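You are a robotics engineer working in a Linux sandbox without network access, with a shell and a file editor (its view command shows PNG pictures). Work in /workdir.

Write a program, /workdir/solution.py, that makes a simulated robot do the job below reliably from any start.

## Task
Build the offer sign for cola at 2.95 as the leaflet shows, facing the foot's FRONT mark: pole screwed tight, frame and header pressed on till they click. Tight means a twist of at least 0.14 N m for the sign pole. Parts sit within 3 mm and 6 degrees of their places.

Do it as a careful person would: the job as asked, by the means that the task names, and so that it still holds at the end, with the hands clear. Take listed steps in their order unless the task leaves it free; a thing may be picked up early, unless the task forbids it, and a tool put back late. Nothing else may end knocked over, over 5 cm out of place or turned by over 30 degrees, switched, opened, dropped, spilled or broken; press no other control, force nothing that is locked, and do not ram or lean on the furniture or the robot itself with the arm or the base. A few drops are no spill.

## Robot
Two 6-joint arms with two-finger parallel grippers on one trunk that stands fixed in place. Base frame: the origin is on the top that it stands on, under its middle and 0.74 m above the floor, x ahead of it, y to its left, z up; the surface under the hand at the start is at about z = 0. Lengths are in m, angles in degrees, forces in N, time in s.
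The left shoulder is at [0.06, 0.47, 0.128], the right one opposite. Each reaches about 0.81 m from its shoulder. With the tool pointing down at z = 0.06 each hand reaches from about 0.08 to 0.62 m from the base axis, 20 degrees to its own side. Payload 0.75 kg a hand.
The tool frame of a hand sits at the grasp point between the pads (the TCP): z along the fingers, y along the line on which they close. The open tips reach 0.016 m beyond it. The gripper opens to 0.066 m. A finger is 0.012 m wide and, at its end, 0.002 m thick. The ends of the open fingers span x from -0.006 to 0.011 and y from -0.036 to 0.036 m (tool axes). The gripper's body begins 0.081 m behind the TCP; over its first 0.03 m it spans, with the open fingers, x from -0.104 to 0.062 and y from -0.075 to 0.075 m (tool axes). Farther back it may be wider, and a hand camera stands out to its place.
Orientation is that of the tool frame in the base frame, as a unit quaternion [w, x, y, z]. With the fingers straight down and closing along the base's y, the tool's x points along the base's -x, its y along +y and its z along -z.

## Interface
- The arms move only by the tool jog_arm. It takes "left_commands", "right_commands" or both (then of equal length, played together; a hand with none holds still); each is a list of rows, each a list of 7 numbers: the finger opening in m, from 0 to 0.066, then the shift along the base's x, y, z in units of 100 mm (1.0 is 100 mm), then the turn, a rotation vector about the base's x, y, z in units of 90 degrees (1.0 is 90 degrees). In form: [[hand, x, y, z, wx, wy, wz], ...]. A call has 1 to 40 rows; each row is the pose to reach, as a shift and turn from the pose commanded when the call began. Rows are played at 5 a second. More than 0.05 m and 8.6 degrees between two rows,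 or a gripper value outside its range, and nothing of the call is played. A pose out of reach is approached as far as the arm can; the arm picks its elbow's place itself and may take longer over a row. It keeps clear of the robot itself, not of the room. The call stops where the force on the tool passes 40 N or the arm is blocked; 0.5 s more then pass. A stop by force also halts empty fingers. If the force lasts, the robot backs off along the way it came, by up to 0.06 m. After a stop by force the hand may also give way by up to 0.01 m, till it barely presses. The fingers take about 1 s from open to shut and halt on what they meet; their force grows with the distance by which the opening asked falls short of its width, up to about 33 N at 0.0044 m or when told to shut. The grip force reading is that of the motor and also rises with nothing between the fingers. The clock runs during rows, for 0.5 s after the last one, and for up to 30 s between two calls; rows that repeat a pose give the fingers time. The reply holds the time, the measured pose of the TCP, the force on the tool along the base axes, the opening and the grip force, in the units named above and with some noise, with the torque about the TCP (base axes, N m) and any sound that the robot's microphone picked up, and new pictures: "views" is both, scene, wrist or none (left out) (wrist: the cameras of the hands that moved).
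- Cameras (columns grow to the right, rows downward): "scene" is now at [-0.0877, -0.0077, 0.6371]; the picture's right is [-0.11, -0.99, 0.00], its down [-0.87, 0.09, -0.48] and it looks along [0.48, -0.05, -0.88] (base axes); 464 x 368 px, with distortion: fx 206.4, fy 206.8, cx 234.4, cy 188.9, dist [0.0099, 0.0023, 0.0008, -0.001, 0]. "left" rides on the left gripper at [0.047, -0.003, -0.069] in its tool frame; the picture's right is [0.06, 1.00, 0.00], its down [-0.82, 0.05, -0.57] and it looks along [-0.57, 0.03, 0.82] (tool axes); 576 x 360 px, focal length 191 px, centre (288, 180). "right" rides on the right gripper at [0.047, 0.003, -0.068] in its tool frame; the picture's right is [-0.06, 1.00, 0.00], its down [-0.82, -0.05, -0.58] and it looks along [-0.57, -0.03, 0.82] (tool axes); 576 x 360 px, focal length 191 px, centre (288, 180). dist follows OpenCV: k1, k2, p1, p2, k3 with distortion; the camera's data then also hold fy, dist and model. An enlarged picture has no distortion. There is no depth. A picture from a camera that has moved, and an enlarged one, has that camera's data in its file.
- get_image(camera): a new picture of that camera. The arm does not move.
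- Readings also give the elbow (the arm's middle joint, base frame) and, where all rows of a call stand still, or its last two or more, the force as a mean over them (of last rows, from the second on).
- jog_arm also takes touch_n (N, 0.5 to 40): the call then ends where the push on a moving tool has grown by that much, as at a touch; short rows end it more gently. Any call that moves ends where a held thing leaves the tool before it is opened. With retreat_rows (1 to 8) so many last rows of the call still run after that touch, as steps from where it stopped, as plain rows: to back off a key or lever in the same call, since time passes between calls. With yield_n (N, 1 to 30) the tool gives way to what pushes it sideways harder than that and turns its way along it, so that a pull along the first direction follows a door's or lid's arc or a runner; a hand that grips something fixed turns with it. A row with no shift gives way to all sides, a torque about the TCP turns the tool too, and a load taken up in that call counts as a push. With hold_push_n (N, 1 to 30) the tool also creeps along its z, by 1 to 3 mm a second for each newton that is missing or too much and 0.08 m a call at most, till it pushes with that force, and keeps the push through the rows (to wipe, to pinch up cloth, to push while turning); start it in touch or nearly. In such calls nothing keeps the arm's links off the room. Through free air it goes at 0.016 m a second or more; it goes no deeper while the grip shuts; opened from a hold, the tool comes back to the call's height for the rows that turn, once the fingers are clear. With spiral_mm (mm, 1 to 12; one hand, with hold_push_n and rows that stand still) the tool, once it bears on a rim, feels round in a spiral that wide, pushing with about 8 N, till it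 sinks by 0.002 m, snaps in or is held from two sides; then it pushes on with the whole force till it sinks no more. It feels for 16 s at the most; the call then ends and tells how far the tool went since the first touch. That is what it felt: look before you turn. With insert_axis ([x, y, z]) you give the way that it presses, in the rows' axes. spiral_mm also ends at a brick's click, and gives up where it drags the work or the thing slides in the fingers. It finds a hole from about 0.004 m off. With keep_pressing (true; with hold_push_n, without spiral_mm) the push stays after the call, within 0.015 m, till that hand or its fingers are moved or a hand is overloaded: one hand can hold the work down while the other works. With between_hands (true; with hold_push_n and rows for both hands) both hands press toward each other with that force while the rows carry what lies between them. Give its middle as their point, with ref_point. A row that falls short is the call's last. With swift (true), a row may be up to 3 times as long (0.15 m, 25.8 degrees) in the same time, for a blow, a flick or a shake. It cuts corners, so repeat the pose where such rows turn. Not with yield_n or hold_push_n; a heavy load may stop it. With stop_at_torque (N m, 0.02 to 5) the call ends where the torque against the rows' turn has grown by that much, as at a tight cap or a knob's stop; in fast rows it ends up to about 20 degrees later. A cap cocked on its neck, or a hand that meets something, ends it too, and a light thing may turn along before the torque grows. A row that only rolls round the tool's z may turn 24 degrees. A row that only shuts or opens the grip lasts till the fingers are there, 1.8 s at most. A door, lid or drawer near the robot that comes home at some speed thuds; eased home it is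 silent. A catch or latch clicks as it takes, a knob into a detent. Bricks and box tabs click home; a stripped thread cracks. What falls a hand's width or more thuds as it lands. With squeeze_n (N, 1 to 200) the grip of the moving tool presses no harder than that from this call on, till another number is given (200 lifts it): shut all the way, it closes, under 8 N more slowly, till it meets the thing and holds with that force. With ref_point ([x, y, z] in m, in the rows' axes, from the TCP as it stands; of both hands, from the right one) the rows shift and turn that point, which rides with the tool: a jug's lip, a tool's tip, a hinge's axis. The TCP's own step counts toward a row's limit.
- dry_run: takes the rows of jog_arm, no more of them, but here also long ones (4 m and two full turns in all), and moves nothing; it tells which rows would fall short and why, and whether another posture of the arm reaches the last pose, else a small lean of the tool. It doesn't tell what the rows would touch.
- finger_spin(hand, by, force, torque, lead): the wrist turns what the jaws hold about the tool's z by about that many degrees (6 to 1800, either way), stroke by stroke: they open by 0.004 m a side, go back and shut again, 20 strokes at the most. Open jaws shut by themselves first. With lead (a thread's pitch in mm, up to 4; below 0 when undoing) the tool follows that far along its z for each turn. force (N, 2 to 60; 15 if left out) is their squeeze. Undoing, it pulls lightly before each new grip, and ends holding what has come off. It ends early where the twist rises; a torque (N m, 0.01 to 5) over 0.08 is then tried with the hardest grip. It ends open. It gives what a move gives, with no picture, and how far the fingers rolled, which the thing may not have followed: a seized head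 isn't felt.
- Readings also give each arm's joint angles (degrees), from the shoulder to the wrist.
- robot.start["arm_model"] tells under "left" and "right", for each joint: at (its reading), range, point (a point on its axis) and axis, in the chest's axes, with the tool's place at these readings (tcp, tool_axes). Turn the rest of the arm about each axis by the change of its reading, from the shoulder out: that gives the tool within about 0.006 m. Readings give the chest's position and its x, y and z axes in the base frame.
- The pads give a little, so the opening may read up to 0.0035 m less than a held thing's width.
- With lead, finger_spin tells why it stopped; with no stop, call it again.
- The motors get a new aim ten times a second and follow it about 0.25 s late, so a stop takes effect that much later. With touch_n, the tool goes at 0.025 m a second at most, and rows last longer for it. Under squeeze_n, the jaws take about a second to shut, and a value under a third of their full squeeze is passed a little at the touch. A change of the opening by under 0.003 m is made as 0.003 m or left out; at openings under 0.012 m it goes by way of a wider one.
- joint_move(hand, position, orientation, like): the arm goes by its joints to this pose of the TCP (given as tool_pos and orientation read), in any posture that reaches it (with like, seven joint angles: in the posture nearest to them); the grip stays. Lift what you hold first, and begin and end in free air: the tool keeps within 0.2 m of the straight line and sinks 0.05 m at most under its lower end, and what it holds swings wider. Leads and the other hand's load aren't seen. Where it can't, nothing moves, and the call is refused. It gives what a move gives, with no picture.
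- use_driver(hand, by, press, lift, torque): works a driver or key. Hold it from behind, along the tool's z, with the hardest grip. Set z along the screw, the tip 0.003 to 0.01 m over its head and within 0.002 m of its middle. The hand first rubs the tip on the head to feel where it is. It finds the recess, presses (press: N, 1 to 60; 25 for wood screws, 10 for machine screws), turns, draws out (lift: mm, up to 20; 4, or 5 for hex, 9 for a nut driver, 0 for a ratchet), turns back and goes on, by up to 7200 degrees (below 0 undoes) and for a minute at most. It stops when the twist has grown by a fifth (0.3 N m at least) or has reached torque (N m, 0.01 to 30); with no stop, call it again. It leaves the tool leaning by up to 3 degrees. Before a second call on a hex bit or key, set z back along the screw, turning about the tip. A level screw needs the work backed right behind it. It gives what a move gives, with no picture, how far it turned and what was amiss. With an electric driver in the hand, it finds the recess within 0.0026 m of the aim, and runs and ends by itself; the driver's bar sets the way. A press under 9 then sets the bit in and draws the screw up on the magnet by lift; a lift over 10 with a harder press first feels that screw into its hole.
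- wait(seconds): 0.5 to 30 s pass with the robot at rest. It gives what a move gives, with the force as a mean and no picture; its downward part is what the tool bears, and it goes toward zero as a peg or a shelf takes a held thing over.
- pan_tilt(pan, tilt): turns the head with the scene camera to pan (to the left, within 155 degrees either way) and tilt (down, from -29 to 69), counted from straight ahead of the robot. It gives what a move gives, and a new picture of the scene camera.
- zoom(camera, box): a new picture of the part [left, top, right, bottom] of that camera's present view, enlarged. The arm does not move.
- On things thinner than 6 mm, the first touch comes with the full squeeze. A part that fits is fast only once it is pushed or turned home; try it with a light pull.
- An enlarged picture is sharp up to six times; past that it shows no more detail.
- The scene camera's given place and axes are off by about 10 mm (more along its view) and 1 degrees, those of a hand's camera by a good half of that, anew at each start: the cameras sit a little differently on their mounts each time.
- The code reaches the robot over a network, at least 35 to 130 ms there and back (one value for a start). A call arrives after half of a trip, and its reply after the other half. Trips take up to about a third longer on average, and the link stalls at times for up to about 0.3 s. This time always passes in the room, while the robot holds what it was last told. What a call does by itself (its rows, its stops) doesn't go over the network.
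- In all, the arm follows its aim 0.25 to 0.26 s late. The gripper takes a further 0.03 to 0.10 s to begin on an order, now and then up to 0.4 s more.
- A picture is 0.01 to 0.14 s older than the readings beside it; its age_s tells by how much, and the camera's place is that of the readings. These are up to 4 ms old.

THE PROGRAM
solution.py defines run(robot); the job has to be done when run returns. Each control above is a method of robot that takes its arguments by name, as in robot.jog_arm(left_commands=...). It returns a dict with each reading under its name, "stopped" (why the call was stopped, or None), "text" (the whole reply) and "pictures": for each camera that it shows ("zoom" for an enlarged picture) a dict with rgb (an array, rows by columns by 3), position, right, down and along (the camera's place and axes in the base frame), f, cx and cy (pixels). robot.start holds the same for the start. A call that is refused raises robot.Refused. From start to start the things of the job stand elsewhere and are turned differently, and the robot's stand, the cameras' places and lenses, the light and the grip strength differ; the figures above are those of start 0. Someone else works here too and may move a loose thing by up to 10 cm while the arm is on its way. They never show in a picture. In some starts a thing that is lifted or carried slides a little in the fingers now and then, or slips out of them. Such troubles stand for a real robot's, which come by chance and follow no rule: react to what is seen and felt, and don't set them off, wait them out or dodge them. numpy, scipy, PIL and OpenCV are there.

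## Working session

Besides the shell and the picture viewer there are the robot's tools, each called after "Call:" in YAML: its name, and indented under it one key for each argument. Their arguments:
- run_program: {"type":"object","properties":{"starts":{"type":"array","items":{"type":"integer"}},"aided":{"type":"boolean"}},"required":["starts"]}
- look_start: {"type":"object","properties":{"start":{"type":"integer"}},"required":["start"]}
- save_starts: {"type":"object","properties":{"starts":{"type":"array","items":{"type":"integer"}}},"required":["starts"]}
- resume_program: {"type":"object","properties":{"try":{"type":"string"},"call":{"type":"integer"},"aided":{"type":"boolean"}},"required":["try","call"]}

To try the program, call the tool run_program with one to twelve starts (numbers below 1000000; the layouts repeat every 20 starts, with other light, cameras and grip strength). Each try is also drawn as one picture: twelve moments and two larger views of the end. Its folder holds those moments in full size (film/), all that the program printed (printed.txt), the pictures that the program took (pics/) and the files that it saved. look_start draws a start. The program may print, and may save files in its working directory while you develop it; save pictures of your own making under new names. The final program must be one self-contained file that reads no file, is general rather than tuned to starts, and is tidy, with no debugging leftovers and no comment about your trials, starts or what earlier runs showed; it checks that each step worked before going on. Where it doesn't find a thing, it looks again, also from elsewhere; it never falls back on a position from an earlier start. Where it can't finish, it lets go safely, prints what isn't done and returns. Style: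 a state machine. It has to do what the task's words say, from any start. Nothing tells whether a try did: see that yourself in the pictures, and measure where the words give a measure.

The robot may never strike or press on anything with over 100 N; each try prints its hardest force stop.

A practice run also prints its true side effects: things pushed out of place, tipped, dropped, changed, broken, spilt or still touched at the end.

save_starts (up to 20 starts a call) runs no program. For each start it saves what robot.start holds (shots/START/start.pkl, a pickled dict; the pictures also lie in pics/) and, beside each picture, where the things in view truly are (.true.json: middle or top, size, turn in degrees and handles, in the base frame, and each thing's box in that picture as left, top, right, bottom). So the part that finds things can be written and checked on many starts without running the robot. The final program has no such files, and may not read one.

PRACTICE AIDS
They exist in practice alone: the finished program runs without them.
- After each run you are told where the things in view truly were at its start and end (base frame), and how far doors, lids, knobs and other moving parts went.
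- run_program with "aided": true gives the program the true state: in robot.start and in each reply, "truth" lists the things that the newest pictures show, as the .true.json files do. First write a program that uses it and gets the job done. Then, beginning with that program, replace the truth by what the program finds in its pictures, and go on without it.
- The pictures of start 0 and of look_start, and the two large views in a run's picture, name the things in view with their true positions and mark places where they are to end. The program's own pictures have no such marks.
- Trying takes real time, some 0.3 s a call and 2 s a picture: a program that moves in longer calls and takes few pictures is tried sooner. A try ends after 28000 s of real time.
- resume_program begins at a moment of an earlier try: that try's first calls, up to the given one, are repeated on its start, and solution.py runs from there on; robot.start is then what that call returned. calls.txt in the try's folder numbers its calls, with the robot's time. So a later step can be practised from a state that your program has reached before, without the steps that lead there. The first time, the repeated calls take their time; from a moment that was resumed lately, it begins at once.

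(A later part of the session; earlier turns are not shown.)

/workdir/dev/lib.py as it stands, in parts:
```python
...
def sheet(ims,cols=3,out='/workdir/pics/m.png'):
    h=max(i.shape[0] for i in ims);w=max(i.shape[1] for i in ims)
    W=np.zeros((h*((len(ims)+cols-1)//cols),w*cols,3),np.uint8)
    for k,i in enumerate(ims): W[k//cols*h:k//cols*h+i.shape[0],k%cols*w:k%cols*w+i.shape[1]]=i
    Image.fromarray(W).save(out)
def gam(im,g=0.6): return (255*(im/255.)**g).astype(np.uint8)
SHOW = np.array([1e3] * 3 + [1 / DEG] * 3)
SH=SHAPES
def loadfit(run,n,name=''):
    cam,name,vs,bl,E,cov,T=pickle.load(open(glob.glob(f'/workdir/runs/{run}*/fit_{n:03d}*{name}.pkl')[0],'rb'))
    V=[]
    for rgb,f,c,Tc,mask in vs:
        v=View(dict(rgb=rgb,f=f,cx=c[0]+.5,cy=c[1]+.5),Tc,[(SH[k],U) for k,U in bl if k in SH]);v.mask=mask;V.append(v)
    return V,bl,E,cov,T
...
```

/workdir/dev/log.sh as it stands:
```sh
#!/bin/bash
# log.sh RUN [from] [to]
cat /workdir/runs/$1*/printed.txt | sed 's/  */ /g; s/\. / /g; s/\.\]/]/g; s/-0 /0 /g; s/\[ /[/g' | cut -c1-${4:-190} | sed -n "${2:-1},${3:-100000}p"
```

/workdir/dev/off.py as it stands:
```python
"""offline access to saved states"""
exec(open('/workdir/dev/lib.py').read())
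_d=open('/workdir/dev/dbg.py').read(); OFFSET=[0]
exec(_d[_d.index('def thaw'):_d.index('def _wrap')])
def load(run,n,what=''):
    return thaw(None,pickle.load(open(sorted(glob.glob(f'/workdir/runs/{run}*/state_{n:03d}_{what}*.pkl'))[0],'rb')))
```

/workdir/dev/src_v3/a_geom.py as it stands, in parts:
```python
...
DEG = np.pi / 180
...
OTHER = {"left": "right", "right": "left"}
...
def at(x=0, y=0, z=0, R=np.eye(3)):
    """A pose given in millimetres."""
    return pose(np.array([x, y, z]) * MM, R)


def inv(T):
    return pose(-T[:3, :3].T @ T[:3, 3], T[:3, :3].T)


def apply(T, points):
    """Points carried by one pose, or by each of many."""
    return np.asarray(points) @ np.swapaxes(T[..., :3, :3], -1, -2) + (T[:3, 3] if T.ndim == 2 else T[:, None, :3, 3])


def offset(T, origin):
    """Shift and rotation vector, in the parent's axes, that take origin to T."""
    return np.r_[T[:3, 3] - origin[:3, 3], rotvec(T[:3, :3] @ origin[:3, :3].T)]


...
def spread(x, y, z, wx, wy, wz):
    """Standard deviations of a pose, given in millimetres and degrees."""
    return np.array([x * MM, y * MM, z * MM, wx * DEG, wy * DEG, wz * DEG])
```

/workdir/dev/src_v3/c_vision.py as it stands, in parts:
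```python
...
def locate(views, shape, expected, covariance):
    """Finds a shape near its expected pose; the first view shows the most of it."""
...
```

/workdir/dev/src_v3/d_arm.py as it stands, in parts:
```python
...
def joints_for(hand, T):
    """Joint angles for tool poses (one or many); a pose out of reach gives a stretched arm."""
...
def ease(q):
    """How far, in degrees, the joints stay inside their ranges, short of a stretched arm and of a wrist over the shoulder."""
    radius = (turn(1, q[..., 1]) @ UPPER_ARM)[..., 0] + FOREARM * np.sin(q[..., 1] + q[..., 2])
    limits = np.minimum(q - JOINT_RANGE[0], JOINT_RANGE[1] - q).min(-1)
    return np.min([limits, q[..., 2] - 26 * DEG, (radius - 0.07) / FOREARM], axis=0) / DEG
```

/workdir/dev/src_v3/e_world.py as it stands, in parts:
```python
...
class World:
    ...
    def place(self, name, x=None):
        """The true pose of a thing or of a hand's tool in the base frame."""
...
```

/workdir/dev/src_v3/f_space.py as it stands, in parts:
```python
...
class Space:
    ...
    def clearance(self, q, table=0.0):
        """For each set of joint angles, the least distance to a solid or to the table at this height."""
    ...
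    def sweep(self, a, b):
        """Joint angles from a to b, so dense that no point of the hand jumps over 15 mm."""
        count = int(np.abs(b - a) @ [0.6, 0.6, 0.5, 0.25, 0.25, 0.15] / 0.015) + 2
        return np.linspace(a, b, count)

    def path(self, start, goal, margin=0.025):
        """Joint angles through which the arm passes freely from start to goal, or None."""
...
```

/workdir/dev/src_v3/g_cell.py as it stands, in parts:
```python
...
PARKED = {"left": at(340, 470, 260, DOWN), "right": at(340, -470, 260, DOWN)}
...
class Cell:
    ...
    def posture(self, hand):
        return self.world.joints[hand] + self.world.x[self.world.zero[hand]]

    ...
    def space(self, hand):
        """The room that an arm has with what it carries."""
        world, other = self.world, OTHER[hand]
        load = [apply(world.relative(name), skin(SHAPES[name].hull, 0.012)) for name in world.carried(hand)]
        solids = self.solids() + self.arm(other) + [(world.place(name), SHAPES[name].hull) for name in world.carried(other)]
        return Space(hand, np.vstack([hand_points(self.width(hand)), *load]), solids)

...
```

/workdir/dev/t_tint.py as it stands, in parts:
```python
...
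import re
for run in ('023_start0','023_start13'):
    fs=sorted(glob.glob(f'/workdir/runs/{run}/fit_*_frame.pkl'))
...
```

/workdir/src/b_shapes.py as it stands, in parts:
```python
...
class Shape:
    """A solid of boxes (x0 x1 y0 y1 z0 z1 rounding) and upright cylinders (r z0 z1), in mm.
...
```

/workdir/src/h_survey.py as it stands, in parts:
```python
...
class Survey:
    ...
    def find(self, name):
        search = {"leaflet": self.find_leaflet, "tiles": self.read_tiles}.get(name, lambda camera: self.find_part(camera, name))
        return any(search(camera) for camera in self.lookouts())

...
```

```bash
cd /workdir && cat > /tmp/t.py <<'EOF'
exec(open('/workdir/dev/lib.py').read())
ims=[]
for run,n in (('024_start35',482),('024_start35',497),('024_start36',882),('024_start26',578),('024_start22',575),('024_start22',577)):
    try: V,bl,E,cov,T=loadfit(run,n,'header')
    except Exception as e:
        print(run,n,[f.split('/')[-1] for f in sorted(glob.glob(f'/workdir/runs/{run}/fit_{n//10}*header.pkl'))]); continue
    ims.append(gam(V[0].rgb,.8))
sheet(ims,2)
EOF
python3 /tmp/t.py; dev/log.sh 024_start35 1 100000 170 | awk '/== pick header/{p=1} p' | head -50
```

```text
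024_start26 578 ['fit_570_header.pkl', 'fit_572_header.pkl', 'fit_575_header.pkl', 'fit_577_header.pkl']
== pick header #479 t=791.0 cpu=171 left pad [65 3.5 19 ] z [0 -1 0] x [-1 0 0] open 58
 #482 left sees header: q 0.98 off [0 0 -0.1 -0.1 0.1 0 ] chi 0 
 examined header by left: best 1.03 next 0.89 at [352.2 306.2 7.9] z [0.9 -0.3 0 ]
 #484 left sees header: q 0.98 off [0.4 0.6 0.3 -0.1 0.1 0 ] chi 0 
 there? False [4 0.9 -32.3 -0.5 0.5 0.2]
 #487 arrive left: [2.7 2.2 -4 ] [0.1 1.1 -0.9] [0.2 0.5 -0.7 0 0 0.1]
 #488 left sees header: q 0.88 off [-0.2 -0.1 0.2 0 -0.1 0 ] chi 0 
 there? True [0 -0.7 -0.3 0.1 -0.1 0.1]
 #490 left shut on 37.0 force 33.5
 #492 left sees header: q 0.88 off [0.3 0.7 0.4 0.2 0.1 0.1] chi 0 
== hand_over header #492 t=811.6 cpu=173 right pad [0 0 27] z [0.5 0 -0.9] x [-0.9 0 -0.5] open 36
 #494 left sees header: q 0.89 off [0 0 -0.1 0.1 0 0 ] chi 0 
 #497 right sees header: q 0.97 off [1.2 -1.4 -3.5 -0.4 0.2 -0.1] chi 1 
 #499 right sees header: q 0.98 off [0.3 -0.3 -1 0 0.2 0.1] chi 1 
 there? False [1.8 2 -37.8 0.1 -2 -0.1]
 #501 arrive right: [0.4 0.5 -7.6] [-0.1 0.7 -0.8 0.2 0.2 0 ]
 #502 right sees header: q 0.93 off [0.3 -0.4 -0.2 0 0 -0.1] chi 0 
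 there? True [-0.3 0.6 -0.6 0 0.2 0 ]
 #504 right shut on 14.9 force 33.4
 #507 right sees header: q 0.92 off [0.4 0.7 -0.5 0.2 -0.1 0.2] chi 0 
== mount header #508 t=838.1 cpu=175 right pad [-0.9 -0.1 27.5] z [0.5 0 -0.9] x [-0.9 0 -0.5] open 36
 #513 right sees foot: q 0.99 off [-1.6 3.5 0.8 0.3 0.1 0.2] chi 0 
 #513 right sees frame: q 0.00 off [0 0 0 0 0 0] chi 0 REJECTED
 #513 right sees header: q 0.70 off [0 0 -0.1 0 0 -0.1] chi 0 
 #515 left sees foot: q 0.00 off [0 0 0 0 0 0] chi 0 REJECTED
 #515 left sees frame: q 0.84 off [0.8 -2.4 -0.1 0 -0.1 -0.4] chi 0 
 #515 left sees header: q 0.68 off [2 -2.6 0.1 -1.5 -3.1 -0.3] chi 12 
 frame on foot [-0.2 0.1 0.9 -0.1 0.3 -0.3]
 #515 MISPLACED [-6.6 -4.1 38.5 -3.1 2.1 0.7] in hand [0.9 -2.1 0.5 2.9 0.5 -1.7]
 #517 arrive right: [-2.3 4.6 -4.4] [-0.1 -0.5 -0.6 0 0.2 0 ]
 #518 arrive right: [0.3 0.2 2.6 0.2 -0.2 -0.3]
 #520 right sees foot: q 0.99 off [0.1 -0.2 -0.1 0 0 0 ] chi 0 
 #520 right sees frame: q 0.00 off [0 0 0 0 0 0] chi 0 REJECTED
 #520 right sees header: q 0.67 off [0 0.1 0.1 0.2 -0.1 0 ] chi 0 
 #522 left sees foot: q 0.00 off [0 0 0 0 0 0] chi 0 REJECTED
 #522 left sees frame: q 0.86 off [-0.1 -0.1 -0.2 0 0 0.1] chi 2 
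 #522 left sees header: q 0.67 off [0.3 -0.3 -0.8 -0.1 0.4 -0.4] chi 2 
 frame on foot [-0.2 0.2 0.9 -0.1 0.3 -0.2]
 #522 MISPLACED [0.1 -1.1 14.7 0.5 -0.5 -0.7] in hand [0.9 -2 0.4 2.8 0.3 -1.7]
 there? False [0.1 -1.1 1.7 0.5 -0.5 -0.7]
 #523 arrive right: [0.5 -0.4 1.6 0.2 -0.3 0 ]
 #525 right sees foot: q 0.99 off [0.1 -0.2 -0.1 0 0 0 ] chi 0 
 #525 right sees frame: q 0.00 off [0 0 0 0 0 0] chi 0 REJECTED
 #525 right sees header: q 0.68 off [0 0.1 0.1 0.1 -0.1 0 ] chi 0 
 #527 left sees foot: q 0.00 off [0 0 0 0 0 0] chi 0 REJECTED
 #527 left sees frame: q 0.86 off [0 -0.1 -0.1 0 -0.1 0 ] chi 0 
 #527 left sees header: q 0.69 off [-0.1 -0.3 -0.1 0 0.3 -0.1] chi 0 
 frame on foot [-0.2 0.2 0.9 -0.1 0.3 -0.2]
 #527 MISPLACED [-0.2 -1.4 13.9 0.4 -0.4 -0.2] in hand [1 -1.9 0.3 2.7 0.3 -1.6]
 there? False [-0.2 -1.4 0.9 0.4 -0.4 -0.2]
```

View /workdir/pics/m.png

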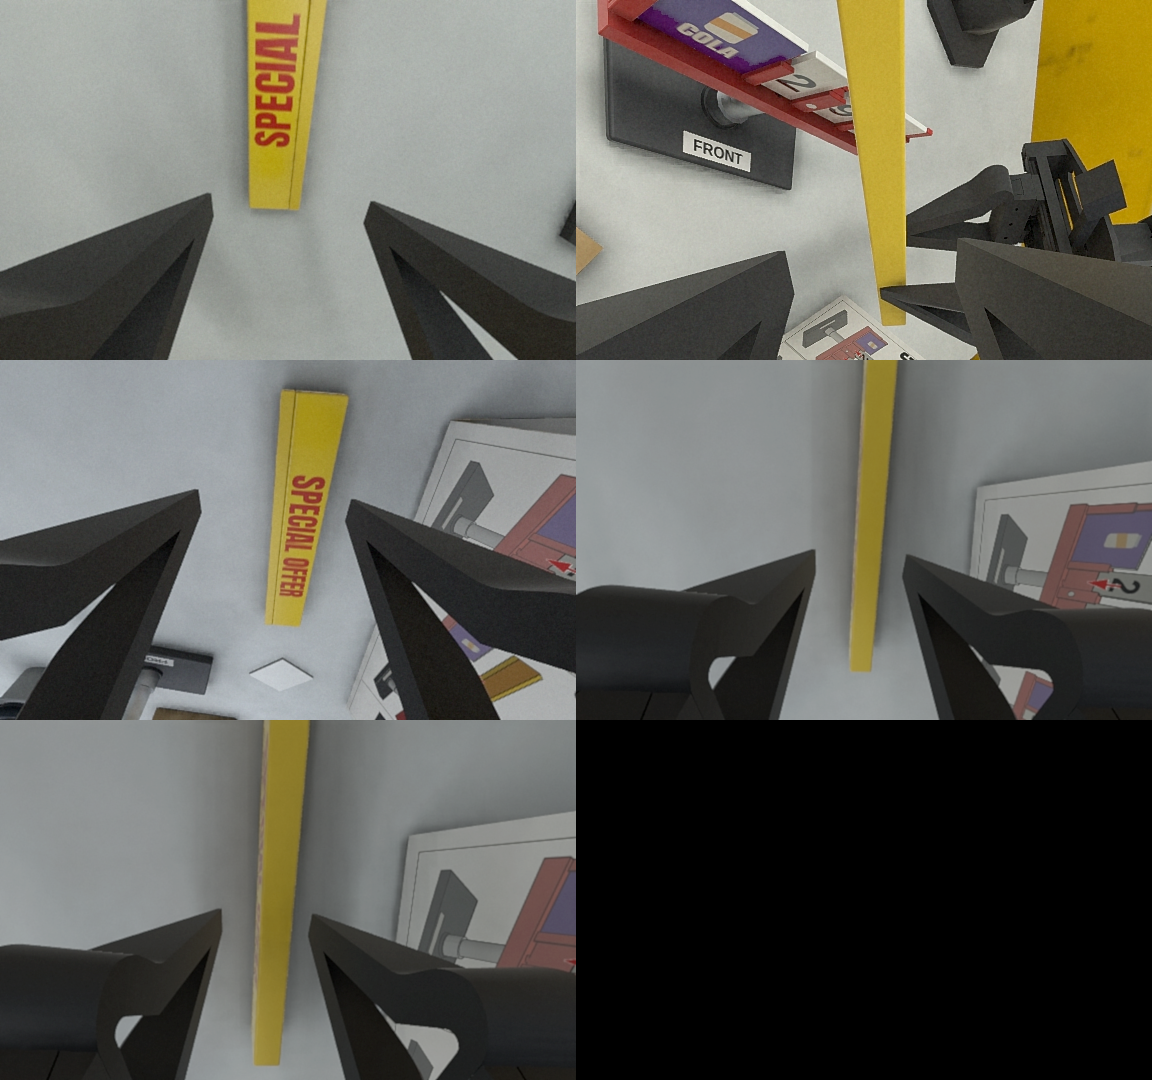

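```bash
cd /workdir && export OMP_NUM_THREADS=1 OPENBLAS_NUM_THREADS=1; cat > /tmp/t.py <<'EOF'
exec(open('/workdir/dev/lib.py').read())
import re
cases=[]
for run in ('024_start22','024_start26','024_start35','024_start36','023_start13','023_start0'):
    L=open(glob.glob(f'/workdir/runs/{run}/printed.txt')[0]).read()
    i=L.find('== mount header')
    if i<0: continue
    hand=re.search(r'cpu=\d+ (\w+)',L[i:])[1]
    n=int(re.search(r'#(\d+) %s sees header'%OTHER[hand],L[i:])[1]); cases.append((run,n))
for run,n in cases:
    V,bl,E,cov,T=loadfit(run,n,'header'); R=E[:3,:3]
    side=apply(inv(E),V[0].T[:3,3])*1e3
    print(run,n,'eye',side.round())
    for r in (0,1,1.5,2,3):
        sh=Shape([(-106,106,-8,8,0,38,r)],tint=SH['header'].tint)
        f=locate(V,sh,E,cov); e=offset(inv(E)@f.T,np.eye(4))*SHOW
        print('   r',r,'q %.2f'%f.quality,e.round(1))
EOF
python3 /tmp/t.py
```

```text
024_start22 595 eye [ -65. -171.  -18.]
   r 0 q 0.61 [-1.   1.6  2.8  2.2 -0.3 -0.1]
   r 1 q 0.64 [-1.1  1.   2.7  1.4 -0.3 -0. ]
   r 1.5 q 0.64 [-1.1  0.5  2.7  0.7 -0.3 -0. ]
   r 2 q 0.64 [-1.2  0.1  2.7  0.6 -0.3 -0. ]
   r 3 q 0.65 [-1.1 -0.7  2.5  0.5 -0.4 -0. ]
024_start26 595 eye [ -63. -197.  -14.]
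   r 0 q 0.81 [-2.6  3.4  1.8  1.6  0.1  0.1]
   r 1 q 0.79 [-0.9  2.2  1.6  1.4  0.1 -0. ]
   r 1.5 q 0.80 [-0.9  1.7  1.6  1.1  0.1 -0. ]
   r 2 q 0.80 [-0.9  1.2  1.6  0.7  0.1 -0. ]
   r 3 q 0.79 [-0.9  0.2  1.5  0.   0.1 -0. ]
024_start35 515 eye [ 28. 197.  -9.]
   r 0 q 0.65 [-1.8 -2.8  0.  -3.4  0.3 -0.4]
   r 1 q 0.65 [-1.8 -2.1  0.  -3.4  0.3 -0.4]
   r 1.5 q 0.71 [-1.9 -0.2 -0.2  1.2  0.4 -0.3]
   r 2 q 0.66 [-1.7 -1.  -0.  -2.7  0.2 -0.5]
   r 3 q 0.69 [-1.1 -2.3  0.5 -0.9  0.5  0.3]
024_start36 935 eye [ 13. 236.  19.]
   r 0 q 0.44 [-4.  -0.1  3.9  0.6 -0.6 -0. ]
   r 1 q 0.45 [-4.3 -0.1  4.   0.5 -0.6 -0.1]
   r 1.5 q 0.39 [-2.  -0.3  4.1  0.3 -0.6  0.1]
   r 2 q 0.39 [-2.1 -0.2  4.1  0.3 -0.6  0. ]
   r 3 q 0.40 [-2.2 -0.2  4.2  0.2 -0.7 -0. ]
023_start13 468 eye [  14. -202.  -13.]
   r 0 q 0.51 [-5.2  1.3  1.9  3.8 -0.6  0.3]
   r 1 q 0.49 [-5.1  0.4  1.9  2.4 -0.6  0.3]
   r 1.5 q 0.70 [-3.7  4.2  3.   3.2  0.  -0.1]
   r 2 q 0.72 [-3.6  3.9  3.   2.9  0.1 -0.2]
   r 3 q 0.75 [-3.4  3.3  3.2  1.3  0.1 -0.2]
023_start0 486 eye [105. 175. -12.]
   r 0 q 0.75 [-0.6 -1.4  3.2 -0.7 -0.3  0.2]
   r 1 q 0.75 [-0.6 -0.2  3.1 -0.5 -0.3  0.1]
   r 1.5 q 0.75 [-0.7  0.3  3.  -0.5 -0.3  0.1]
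   r 2 q 0.75 [-0.8  0.8  3.  -0.5 -0.3  0.1]
   r 3 q 0.73 [-1.4  1.1  3.2 -0.3 -0.5 -0.1]
```

```bash
cd /workdir && export OMP_NUM_THREADS=1 OPENBLAS_NUM_THREADS=1; cat > /tmp/t.py <<'EOF'
exec(open('/workdir/dev/lib.py').read())
import re
for run in ('024_start22','024_start26','024_start35','024_start36','023_start13','023_start0'):
    L=open(glob.glob(f'/workdir/runs/{run}/printed.txt')[0]).read()
    i=L.rfind('== check header')
    if i<0: continue
    for m in list(re.finditer(r'#(\d+) (\w+) sees header',L[i:]))[:2]:
        n=int(m[1])
        V,bl,E,cov,T=loadfit(run,n,'header')
        F=[U for k,U in bl if k=='frame'][0]; S=F@at(z=77)
        print(run,n,'eye',(apply(inv(E),V[0].T[:3,3])*1e3).round())
        cov=np.diag(spread(2,2,3,2,1,1)**2)
        for r in (0,1.2,2,3):
            sh=Shape([(-106,106,-8,8,0,38,r)],tint=SH['header'].tint)
            f=locate(V,sh,S,cov); e=offset(inv(S)@f.T,np.eye(4))*SHOW
            print('   r',r,'q %.2f'%f.quality,e.round(1),end='')
        print()
EOF
python3 /tmp/t.py | sed 's/  */ /g'
```

```text
024_start22 630 eye [-24. -2. 160.]
 r 0 q 0.96 [ 1.2 0.1 -2.2 -0.2 0.8 0.4] r 1.2 q 0.96 [ 0.9 0.1 -1.2 -0.2 0.8 0.4] r 2 q 0.96 [ 0.8 0.1 -0.5 -0.2 0.8 0.4] r 3 q 0.96 [ 0.6 0.1 0.3 -0.2 0.9 0.4]
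024_start22 632 eye [ -63. -193. 32.]
 r 0 q 0.72 [ 0.4 0.1 -0.1 -0.3 0.1 0.2] r 1.2 q 0.73 [ 0.5 -1. -0.1 -0.2 0.1 0.3] r 2 q 0.73 [ 0.5 -1.6 -0.1 -0.1 0.1 0.3] r 3 q 0.74 [ 0.5 -2.5 -0.1 -0.1 0.1 0.4]
024_start26 624 eye [-63. 8. 123.]
 r 0 q 0.97 [ 2.4 1.8 -1.7 -0.7 -0.2 -0.2] r 1.2 q 0.97 [ 1.9 1.8 -0.7 -0.8 -0.1 -0.2] r 2 q 0.98 [ 1.5 1.7 0. -0.8 0. -0.2] r 3 q 0.98 [ 1. 1.7 0.9 -0.9 0.2 -0.2]
024_start26 626 eye [ -61. -203. 32.]
 r 0 q 0.83 [ 0.3 0.6 -0.1 -0.9 -0.1 0. ] r 1.2 q 0.83 [ 0.2 -0.4 -0.1 -0.7 -0.1 0.1] r 2 q 0.84 [ 0.2 -1. -0.1 -0.7 -0.1 0.2] r 3 q 0.84 [ 0.2 -1.8 -0. -0.4 -0.1 0.2]
024_start35 567 eye [-75. -1. 96.]
 r 0 q 0.97 [ 2. -1.3 -1.3 0.4 -0.4 -0. ] r 1.2 q 0.98 [ 1.4 -1.3 -0.3 0.3 -0.1 -0. ] r 2 q 0.98 [ 0.9 -1.4 0.4 0.2 0. -0. ] r 3 q 0.98 [ 0.3 -1.4 1.2 0.2 0.2 -0.1]
024_start35 569 eye [ 20. 198. 27.]
 r 0 q 0.77 [ 0.1 -1.1 0.4 0.4 0. 0.2] r 1.2 q 0.77 [0. 0. 0.4 0.2 0. 0.2] r 2 q 0.77 [-0. 0.7 0.4 0.2 0. 0.2] r 3 q 0.78 [-0.1 1.6 0.4 0.1 0. 0.2]
024_start36 1012 eye [ -8. 0. 143.]
 r 0 q 0.95 [ 0.2 -0. -2. 0.2 0.3 0. ] r 1.2 q 0.95 [-0.2 -0. -0.9 0.2 0.3 0. ] r 2 q 0.95 [-0.4 -0. -0.2 0.2 0.3 0. ] r 3 q 0.95 [-0.7 -0. 0.6 0.3 0.3 0. ]
024_start36 1014 eye [ 28. 244. 56.]
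 r 0 q 0.73 [ 0.6 -1.2 -0.3 4.9 0.2 -1.6] r 1.2 q 0.72 [ 0.8 -0.8 -0.3 3.9 0.3 -2. ] r 2 q 0.74 [-1.4 -3. -0.7 2.5 0.2 -1.3] r 3 q 0.75 [ 0.7 0.8 -0.2 4. 0.2 -1.7]
023_start13 529 eye [-68. -6. 125.]
 r 0 q 0.82 [ 1.8 0.1 -1.1 -0.1 -0. -0.5] r 1.2 q 0.84 [ 1.9 0.2 -0.3 -0.1 0.3 -0.5] r 2 q 0.82 [ 0.3 -0.2 2.8 -0. 1.5 -0.3] r 3 q 0.81 [-0.3 -0.2 4. 0.2 1.7 -0.3]
023_start13 531 eye [ 6. -207. 28.]
 r 0 q 0.65 [ 0.7 1.2 -0.1 -0.2 0. -0. ] r 1.2 q 0.65 [ 0.6 0.3 -0.1 -0.1 -0. -0.2] r 2 q 0.65 [ 0.5 -0.3 -0.1 -0. -0. -0.3] r 3 q 0.66 [ 0.4 -1. -0.1 0.1 -0. -0.4]
023_start0 583 eye [-379. -90. 163.]
 r 0 q 0.00 [0. 0. 0. 0. 0. 0.] r 1.2 q 0.00 [0. 0. 0. 0. 0. 0.] r 2 q 0.00 [0. 0. 0. 0. 0. 0.] r 3 q 0.00 [0. 0. 0. 0. 0. 0.]
023_start0 585 eye [219. 26. 137.]
 r 0 q 0.91 [-0.7 -0. -0.1 -0.2 -0. -0.2] r 1.2 q 0.90 [ 1.3 0.3 1.2 0. -0.3 -0.1] r 2 q 0.90 [ 2.5 0.5 1.9 0.3 -0.4 -0.1] r 3 q 0.90 [ 3. 0.7 2.3 1. -0.3 -0.1]
```

```bash
cd /workdir && cat > /tmp/t.py <<'EOF'
import re,glob,collections,numpy as np
np.set_printoptions(precision=1,suppress=True,linewidth=200)
for f in sorted(glob.glob('/workdir/runs/024_*/printed.txt'))+glob.glob('/workdir/runs/023_*/printed.txt'):
    part=None; D=collections.OrderedDict()
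    for l in open(f):
        m=re.match(r'== (\w+) (\w*) #(\d+)',l)
        if m: part=(m[2],m[3])
        m=re.search(r'MISPLACED \[(.*?)\] in hand \[(.*?)\]',l)
        if m: D.setdefault(part,[]).append(np.array(m[2].split(),float))
    print(f.split('/')[-2],'; '.join(f"{k[0]} {np.array(v)[min(2,len(v)-1)]}".replace('  ',' ') for k,v in list(D.items())[:7]))
EOF
python3 /tmp/t.py | sed 's/  */ /g; s/\. / /g; s/\[ /[/g'
```

```text
024_start22 pole [1.5 0.2 -0.9 -0.2 0.7 -0 ]; frame [2.2 0.1 -1.6 -0.2 -1 -0.4]; cola [0.9 0 -1.1 0 0.6 0.1]; two [1.5 0.1 0.7 -0.1 0.9 0.1]; nine [1.4 0.5 1.9 -0.7 0.2 -0.8]; five [2.8 0 1.4 0.1 1 0.3]; header [0.8 1.8 9.7 -2.4 3.9 -0.7]
024_start26 pole [-1 0.6 0 -0.8 0.2 -0.1]; frame [2.3 0.1 -2.5 -0 -4.8 0.2]; cola [1.5 0.4 -0.3 -0.2 0.7 -0.1]; two [1.9 -0.1 -0.6 0.1 0.5 0.3]; nine [1.5 -0.1 0.1 0.1 0.3 0.2]; five [2.3 -0.1 -0.3 0.1 0.7 0.1]; header [3.7 1.3 -1.7 -1.9 -0.4 0.4]
024_start29 pole [-0.1 0.4 -1.6 -0.5 0.7 0.4]; frame [2.5 -0.1 -2.5 0.5 -2.4 -0.6]; cola [-7.8 -0.8 3.9 0.6 -3.9 -1.5]
024_start30 
024_start35 pole [-0.1 -0.2 -1.5 0 0.8 -0.2]; frame [-1.3 0.2 -0.4 -0.6 0.4 -0.3]; cola [-1.4 0.1 -0 0.2 -0.9 0.1]; two [0.3 -0 -1.3 0.2 0.7 0 ]; nine [-1.9 0.1 -0.8 0.1 0.7 0.1]; five [0.8 0.4 0.5 -0.3 0.9 0.2]; header [1 -1.9 0.3 2.7 0.3 -1.6]
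024_start36 pole [0.1 0.6 -1.9 -0.7 -1 -0.1]; frame [1 0 -2.7 -0.5 1.1 0.3]; cola [3 0.5 -0.5 -0.6 3 -0.4]; cola [3.4 -7 -6.3 3.4 5.5 -4.5]; cola [9.8 1.6 -0.6 -1.5 9.1 0.6]; cola [-8.5 1.3 -1.1 -1.4 -7.3 0.5]; two [-2.3 0.2 1.2 -0.2 0.3 0.2]
023_start0 pole [2.9 -0.5 -0.1 0.2 1.3 -0.7]; frame [3 0 -2.5 -0.7 0.1 -0.5]; cola [-0.3 0.5 -1.5 -0.5 1 -0.2]; two [-4.7 0.1 -0.2 -0 -1.3 -0.2]; nine [-2.1 0.1 -0.3 -0.1 -0.6 -0.4]; five [-2.1 0.1 3.7 -0.1 0.1 0 ]; header [-1.3 -0.5 -4.3 0.3 -0.1 0.1]
023_start13 pole [-1.6 0.5 -1.3 -0.5 -0.1 -0 ]; frame [2.1 0.2 -3.1 -0.8 -1.1 -0.4]; cola [-1.4 0.3 -0.7 -0.4 -0.7 0 ]; two [0 0.5 -2.2 -0.5 0.6 0.1]; nine [-1.5 0.5 -1 -0.5 0.7 -0 ]; five [-1.7 0.5 -2.4 -0.5 -0.2 -0.1]; header [-0.1 1.1 -2.2 -1.6 -0.2 0.6]
```

```bash
cd /workdir && export OMP_NUM_THREADS=1 OPENBLAS_NUM_THREADS=1; grep -h -B3 "no free way" runs/024_start2[269]/printed.txt | cut -c1-150 | grep -v sees; cat > /tmp/t.py <<'EOF'
exec(open('/workdir/dev/off.py').read())
j=load('024_start29',215,'pick'); c=j.cell; w=j.world; hand=j.step.hand
c.readings[hand+'_width']=j.step.grasp.opening
sp=c.space(hand); T=w.place(hand); G=w.place('cola')@j.step.grasp.T@at(z=-90)
print('rel',inv(w.place('frame'))@T*1e3)
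print('room',sp.clearance([c.posture(hand),joints_for(hand,G)])*1e3)
for z in (0,10,25,50,100): print(z,sp.clearance(joints_for(hand,at(z=z)@T))*1e3,ease(joints_for(hand,at(z=z)@T)),sp.clearance(joints_for(hand,T@at(z=-z)))*1e3,ease(joints_for(hand,T@at(z=-z))))
EOF
python3 /tmp/t.py
```

```text
    #433 MISPLACED [ 0.2 -0.2  0.6  0.2 -0.1  0.3]  [ 0.2 -0.2  0.6  0.2 -0.1  0.3]
Setback in choose: the left arm has no free way.
--
    #448 right shut on 2.9 force 30.5
== mount nine #450 t=807.9 cpu=229 right pad [-0.6  0.  59.9] z [ 0.5  0.  -0.9] x [-0.9 -0.  -0.5] open 24
Setback in mount: the left arm has no free way.
--
    #293 MISPLACED [ 0.  -0.2  0.6 -0.3  0.2  0. ]  [ 0.  -0.2  0.6 -0.3  0.2  0. ]
== pick cola #294 t=467.7 cpu=123 right pad [ 0.  0. 60.] z [ 0.  0. -1.] x [-1.  0.  0.] open 24
Setback in pick: the right arm has no free way.
--
    #214 MISPLACED [-0.  -0.1  0.4  0.1  0.  -0.2]  [-0.  -0.1  0.4  0.1  0.  -0.2]
== pick cola #215 t=409.3 cpu=83 right pad [26.  0. 59.] z [-0.5  0.  -0.9] x [-0.9  0.   0.5] open 24
Setback in pick: the right arm has no free way.
rel [[-978.018    3.146 -208.495   14.925]
 [   5.927  999.902  -12.716   -0.192]
 [ 208.434  -13.672 -977.941   47.737]
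 [   0.       0.       0.    1000.   ]]
room [ 5.574 60.   ]
0 [5.574] 33.78392765758243 [5.574] 33.78392765758243
10 [5.565] 32.086588419513134 [5.701] 32.43213338172502
25 [5.551] 29.279130062402157 [5.892] 30.181060327843955
50 [19.676] 23.748425563302856 [18.833] 25.736246063152066
100 [60.] 6.745302419838359 [60.] 12.841091691744506
```

```bash
cd /workdir && cat > /tmp/t.py <<'EOF'
import pickle,glob,numpy as np
np.set_printoptions(precision=1,suppress=True,linewidth=200)
for run in ('024_start22','024_start35','024_start26'):
    print(run)
    for f in sorted(glob.glob(f'/workdir/runs/{run}/state_*.pkl')):
        s=pickle.load(open(f,'rb'))
        if s['state'] in('mount','check'):
            h=s['step'][1]; print(f.split('/')[-1][6:-4].ljust(18),h[0],np.degrees(s['world']['joints'][h]).round(),np.degrees(s['cell']['lead'][h]))
EOF
python3 /tmp/t.py | sed 's/  */ /g; s/\. / /g; s/\[ /[/g'
```

```text
024_start22
047_mount_pole r [52 5 96 38 53 63.] [-0.1 0.5 0.4 1.4 -0.4 -1.7]
144_check_pole l [-81 15 96 -0 69 -150.] [0 -0.8 2.7 -0.3 -3.6 0.9]
163_mount_frame l [-49 -5 130 -1 55 -132.] [0.1 0.3 1.3 -0 -1.8 0.8]
303_check_frame l [-81 14 91 -2 74 21.] [-0.3 -1.1 2.6 0.3 -3 0.3]
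322_mount_cola r [50 9 102 -8 80 140.] [-0.8 0 1 0.7 -1.6 -0.5]
370_check_cola r [85 9 86 -0 69 7.] [0.2 0.3 -0 -0.7 -0.1 0.6]
387_mount_two r [46 -11 124 -10 77 138.] [-0.3 0.4 0.5 -0.1 -1.2 -0 ]
429_check_two r [84 20 70 0 74 6.] [0.1 -0.2 0.3 -0.6 -0.1 0.2]
450_mount_nine r [63 -4 122 -12 89 155.] [-0.6 0.1 0.9 0.3 -1.6 -0.1]
454_mount_nine r [-1 -14 100 3 92 -1.] [-0.6 0.1 0.9 0.3 -1.6 -0.1]
503_check_nine r [84 18 76 -2 57 7.] [0.1 0 -0.1 -0.7 0.1 0.5]
520_mount_five r [62 12 100 -13 94 152.] [-0.4 -0.4 0.5 -0 -0.9 0.3]
567_check_five r [83 24 67 -1 57 5.] [0.1 -0.5 -0.1 -0.9 0.2 0.4]
588_mount_header l [-44 16 103 14 71 46.] [0.6 -0.6 2.1 0.2 -2.8 0.5]
628_check_header l [-80 2 88 -3 80 -158.] [0.1 -0.2 1.1 -0.4 -0.6 0.8]
024_start35
030_mount_pole l [-58 4 122 -20 67 -52.] [0 1.5 0 -0.8 -0.6 1.1]
111_check_pole l [-70 22 85 -2 73 -151.] [0.1 -1.2 3.4 -0.5 -4 1.9]
130_mount_frame l [-34 -13 138 -2 58 66.] [1.2 0.3 1.9 -1.4 -3.3 3 ]
174_check_frame l [-70 23 77 -1 83 -142.] [-0.2 0.2 0.7 0.1 -0.4 0.5]
198_mount_cola r [58 20 86 -11 86 123.] [-0.3 0.1 0.9 -0.1 -1.3 -0.2]
241_check_cola r [72 10 84 2 77 5.] [0.2 -0 1 -1 -1.1 -0.1]
261_mount_two r [48 4 109 -11 78 116.] [-0.7 0.7 0.6 0.4 -1.3 -0.6]
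306_check_two r [71 19 71 2 78 6.] [0.2 -0.6 1.2 -1.2 -1.1 0.3]
323_mount_nine r [63 2 115 -21 86 134.] [-0.7 0.7 0.8 0.3 -1.7 0 ]
371_check_nine r [71 16 80 1 57 6.] [0.3 0 0.7 -1.3 -0.7 0.6]
389_mount_five r [67 16 95 -20 92 135.] [-0.6 0.2 0.6 0.3 -1.3 0.1]
474_check_five r [71 27 61 1 67 6.] [0.2 -1.2 1.1 -1.1 -1 0.3]
508_mount_header r [46 1 98 52 59 28.] [0.2 0.5 0.2 0.3 0.2 -1.1]
565_check_header r [71 11 81 3 64 6.] [0.2 0 0.5 -1.1 -0.8 0.6]
024_start26
055_mount_pole r [37 22 91 77 58 -57.] [0.1 0.1 -1.3 -0.5 -0 0.5]
130_check_pole r [69 5 109 -0 67 -150.] [-0.1 -1 2.6 0 -3.3 0.1]
165_mount_frame r [52 4 85 5 53 111.] [0.3 -0.9 2.1 -0.9 -2.3 0.9]
289_check_frame r [81 2 109 -19 70 -96.] [-0.3 0.1 0.6 0.3 -0.4 0.6]
310_mount_cola r [24 -5 117 -0 70 135.] [-0.1 0.2 0.8 -1 -0.9 1 ]
356_check_cola r [61 8 86 0 89 -123.] [-0.3 -0.5 1.2 0.2 -0.5 0.5]
376_mount_two r [16 -25 136 -1 72 128.] [0.1 0.3 0.9 -1.3 -1 1.3]
417_check_two r [68 2 93 -0 87 -116.] [-0.4 -0.6 1.3 0.4 -0.6 0.2]
435_mount_nine r [33 -32 140 -1 73 145.] [0 0.1 1.1 -0.8 -1 0.9]
481_check_nine r [75 -1 96 -0 87 -110.] [-0.4 -0.4 1.3 0.5 -0.6 0.3]
503_mount_five r [33 -11 124 -1 70 145.] [-0 0.3 0.8 -0.9 -0.6 1 ]
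544_check_five r [81 -3 99 -0 86 -104.] [-0.3 -0.6 1.3 0.6 -0.7 0.4]
587_mount_header r [55 10 91 50 64 58.] [0.3 -1.1 2 0.2 -1.7 0 ]
622_check_header r [62 6 83 12 99 -123.] [-0.3 -0.7 1.4 0.4 -0.6 0 ]
```

```bash
cd /workdir && export OMP_NUM_THREADS=1 OPENBLAS_NUM_THREADS=1; cat > /tmp/t.py <<'EOF'
exec(open('/workdir/dev/off.py').read())
j=load('024_start22',433,'choose'); c=j.cell; w=j.world; hand='left'
sp=c.space(hand); T=w.place(hand); G=PARKED[hand]
print(T[:3,3]*1e3,T[:3,2],c.posture(hand)/DEG,ease(c.posture(hand)),joints_for(hand,G)/DEG)
print('room',sp.clearance([c.posture(hand),joints_for(hand,G)])*1e3)
for z in (0,10,25,50,100,180): print(z,sp.clearance(joints_for(hand,at(z=z)@T))*1e3,ease(joints_for(hand,at(z=z)@T)),sp.clearance(joints_for(hand,T@at(z=-z)))*1e3,ease(joints_for(hand,T@at(z=-z))))
q=sp.sweep(c.posture(hand),joints_for(hand,G)); print((sp.clearance(q)*1e3).round()[::3]); print(ease(q).round()[::3])
for k in range(3):
    t=time.time(); r=sp.path(c.posture(hand),joints_for(hand,G)); print(None if r is None else len(r),time.time()-t)
EOF
python3 /tmp/t.py
```

```text
[-30.561 132.118 200.551] [ 0.778 -0.504 -0.375] [-136.085    3.967  115.521   64.546   89.95  -121.466] 33.049713123118394 [  0.    -14.836  99.742   0.     95.094   0.   ]
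room [58.614 60.   ]
0 [58.614] 33.049713123118394 [58.614] 33.049713123118394
10 [58.614] 32.23292941163452 [60.] 31.506625995649614
25 [58.614] 31.009612839030282 [60.] 29.193483623524752
50 [58.614] 28.983983853751816 [60.] 25.35475063954585
100 [58.614] 25.02571447635143 [60.] 17.795429208837756
180 [51.042] 19.07169442674935 [60.] 6.08541732639913
[ 59.  54.  50.  46.  45.  41.  41.  42.  34.  22.   8.  -8. -24. -25. -20. -22. -24. -22. -12. -16. -21. -21. -14.  -7.   1.  10.  19.  29.  39.  49.  60.  60.  60.  60.  60.  60.  60.  60.  60.
  60.  60.  60.  60.  60.  60.  60.  60.  60.  60.  60.  60.  60.  60.  60.]
[33. 33. 33. 33. 33. 33. 32. 32. 32. 32. 32. 32. 32. 32. 32. 32. 31. 31. 31. 31. 31. 31. 31. 31. 31. 31. 31. 30. 30. 30. 30. 30. 30. 30. 30. 30. 30. 29. 29. 29. 29. 29. 29. 29. 29. 29. 29. 28. 28.
 28. 28. 28. 28. 28.]
4 8.150867700576782
3 5.166461229324341
4 8.931392908096313
```

```bash
cd /workdir && for r in 024_start22 024_start26 024_start35 024_start36; do echo $r; dev/log.sh $r 1 100000 170 | grep -E "snap|click|sound|thud|push -(1[4-9]|[2-4][0-9])|== mount (frame|header)|left the|slip" | cut -c1-170; done; grep -h -o "stopped=[a-z][^|]*" runs/02[34]*/printed.txt | sed 's/row [0-9]*/row N/' | sort | uniq -c
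```

```text
024_start22
== mount frame #163 t=327.0 cpu=84 left pad [-1.2 0.1 12.7] z [0 0 -1] x [1 0 0] open 44
 #300 jog_arm t=506.9 stopped=None | heard: snap
 #300 push -14: off [0.8 -0.2 0.6 -0.4 0 0.5] F [0.9, -7.2, 21.9]
== mount header #588 t=1120.0 cpu=355 left pad [-1.5 0 26.1] z [-0.3 0 -1 ] x [-1 0 0.3] open 36
 #624 jog_arm t=1176.5 stopped=None | heard: snap
024_start26
== mount frame #165 t=319.4 cpu=79 right pad [1.6 0 11.5] z [-0.2 0 -1 ] x [-1 0 0.2] open 44
 #286 jog_arm t=454.3 stopped=None | heard: snap
 #286 push -14: off [-0.3 0.3 0.6 0.1 -0.2 0.2] F [0.2, 2.3, 19.7]
== mount header #587 t=947.5 cpu=220 right pad [0.7 0 26.1] z [0.3 0 -1 ] x [-1 0 -0.3] open 36
 #618 jog_arm t=989.4 stopped=None | heard: snap
024_start35
== mount frame #130 t=240.9 cpu=53 left pad [-1.6 -0.1 13.7] z [0 0 -1] x [-1 0 -0] open 44
 #170 jog_arm t=306.8 stopped=None | heard: snap
== mount header #508 t=838.1 cpu=175 right pad [-0.9 -0.1 27.5] z [0.5 0 -0.9] x [-0.9 0 -0.5] open 36
 #561 push -14: off [1 -0.4 1.3 0.2 -0.2 0.2] F [2.6, 11.2, 18.3]
 #562 jog_arm t=902.5 stopped=None | heard: snap
 #562 push -19: off [0.9 -0.9 0.6 0.2 -0.2 0.3] F [5.0, 18.3, 23.3]
024_start36
== mount frame #143 t=264.6 cpu=54 right pad [0.9 -0.1 11.5] z [-0.2 0 -1 ] x [-1 0 0.2] open 44
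 #184 jog_arm t=332.3 stopped=None | heard: snap
== mount header #928 t=1541.7 cpu=290 left pad [-1.3 -0.1 26.5] z [-0.3 0 -1 ] x [-1 0 0.3] open 36
 #1006 push -14: off [-3.1 0.4 -0.4 -0.1 0.1 0.3] F [0.1, -3.5, 19.2]
 #1007 jog_arm t=1648.7 stopped=None | heard: snap
 #1007 push -19: off [-3.4 0.4 -1.3 0 0.2 0.3] F [1.1, -6.3, 25.0]
      1 stopped=stopped in row N (left hand): the held thing left the tool; the commanded pose is now the measured one 
     10 stopped=stopped in row N (left hand): the torque grew by the amount asked; the commanded pose is now the measured one 
      4 stopped=stopped in row N (right hand): the torque grew by the amount asked; the commanded pose is now the measured one 
```

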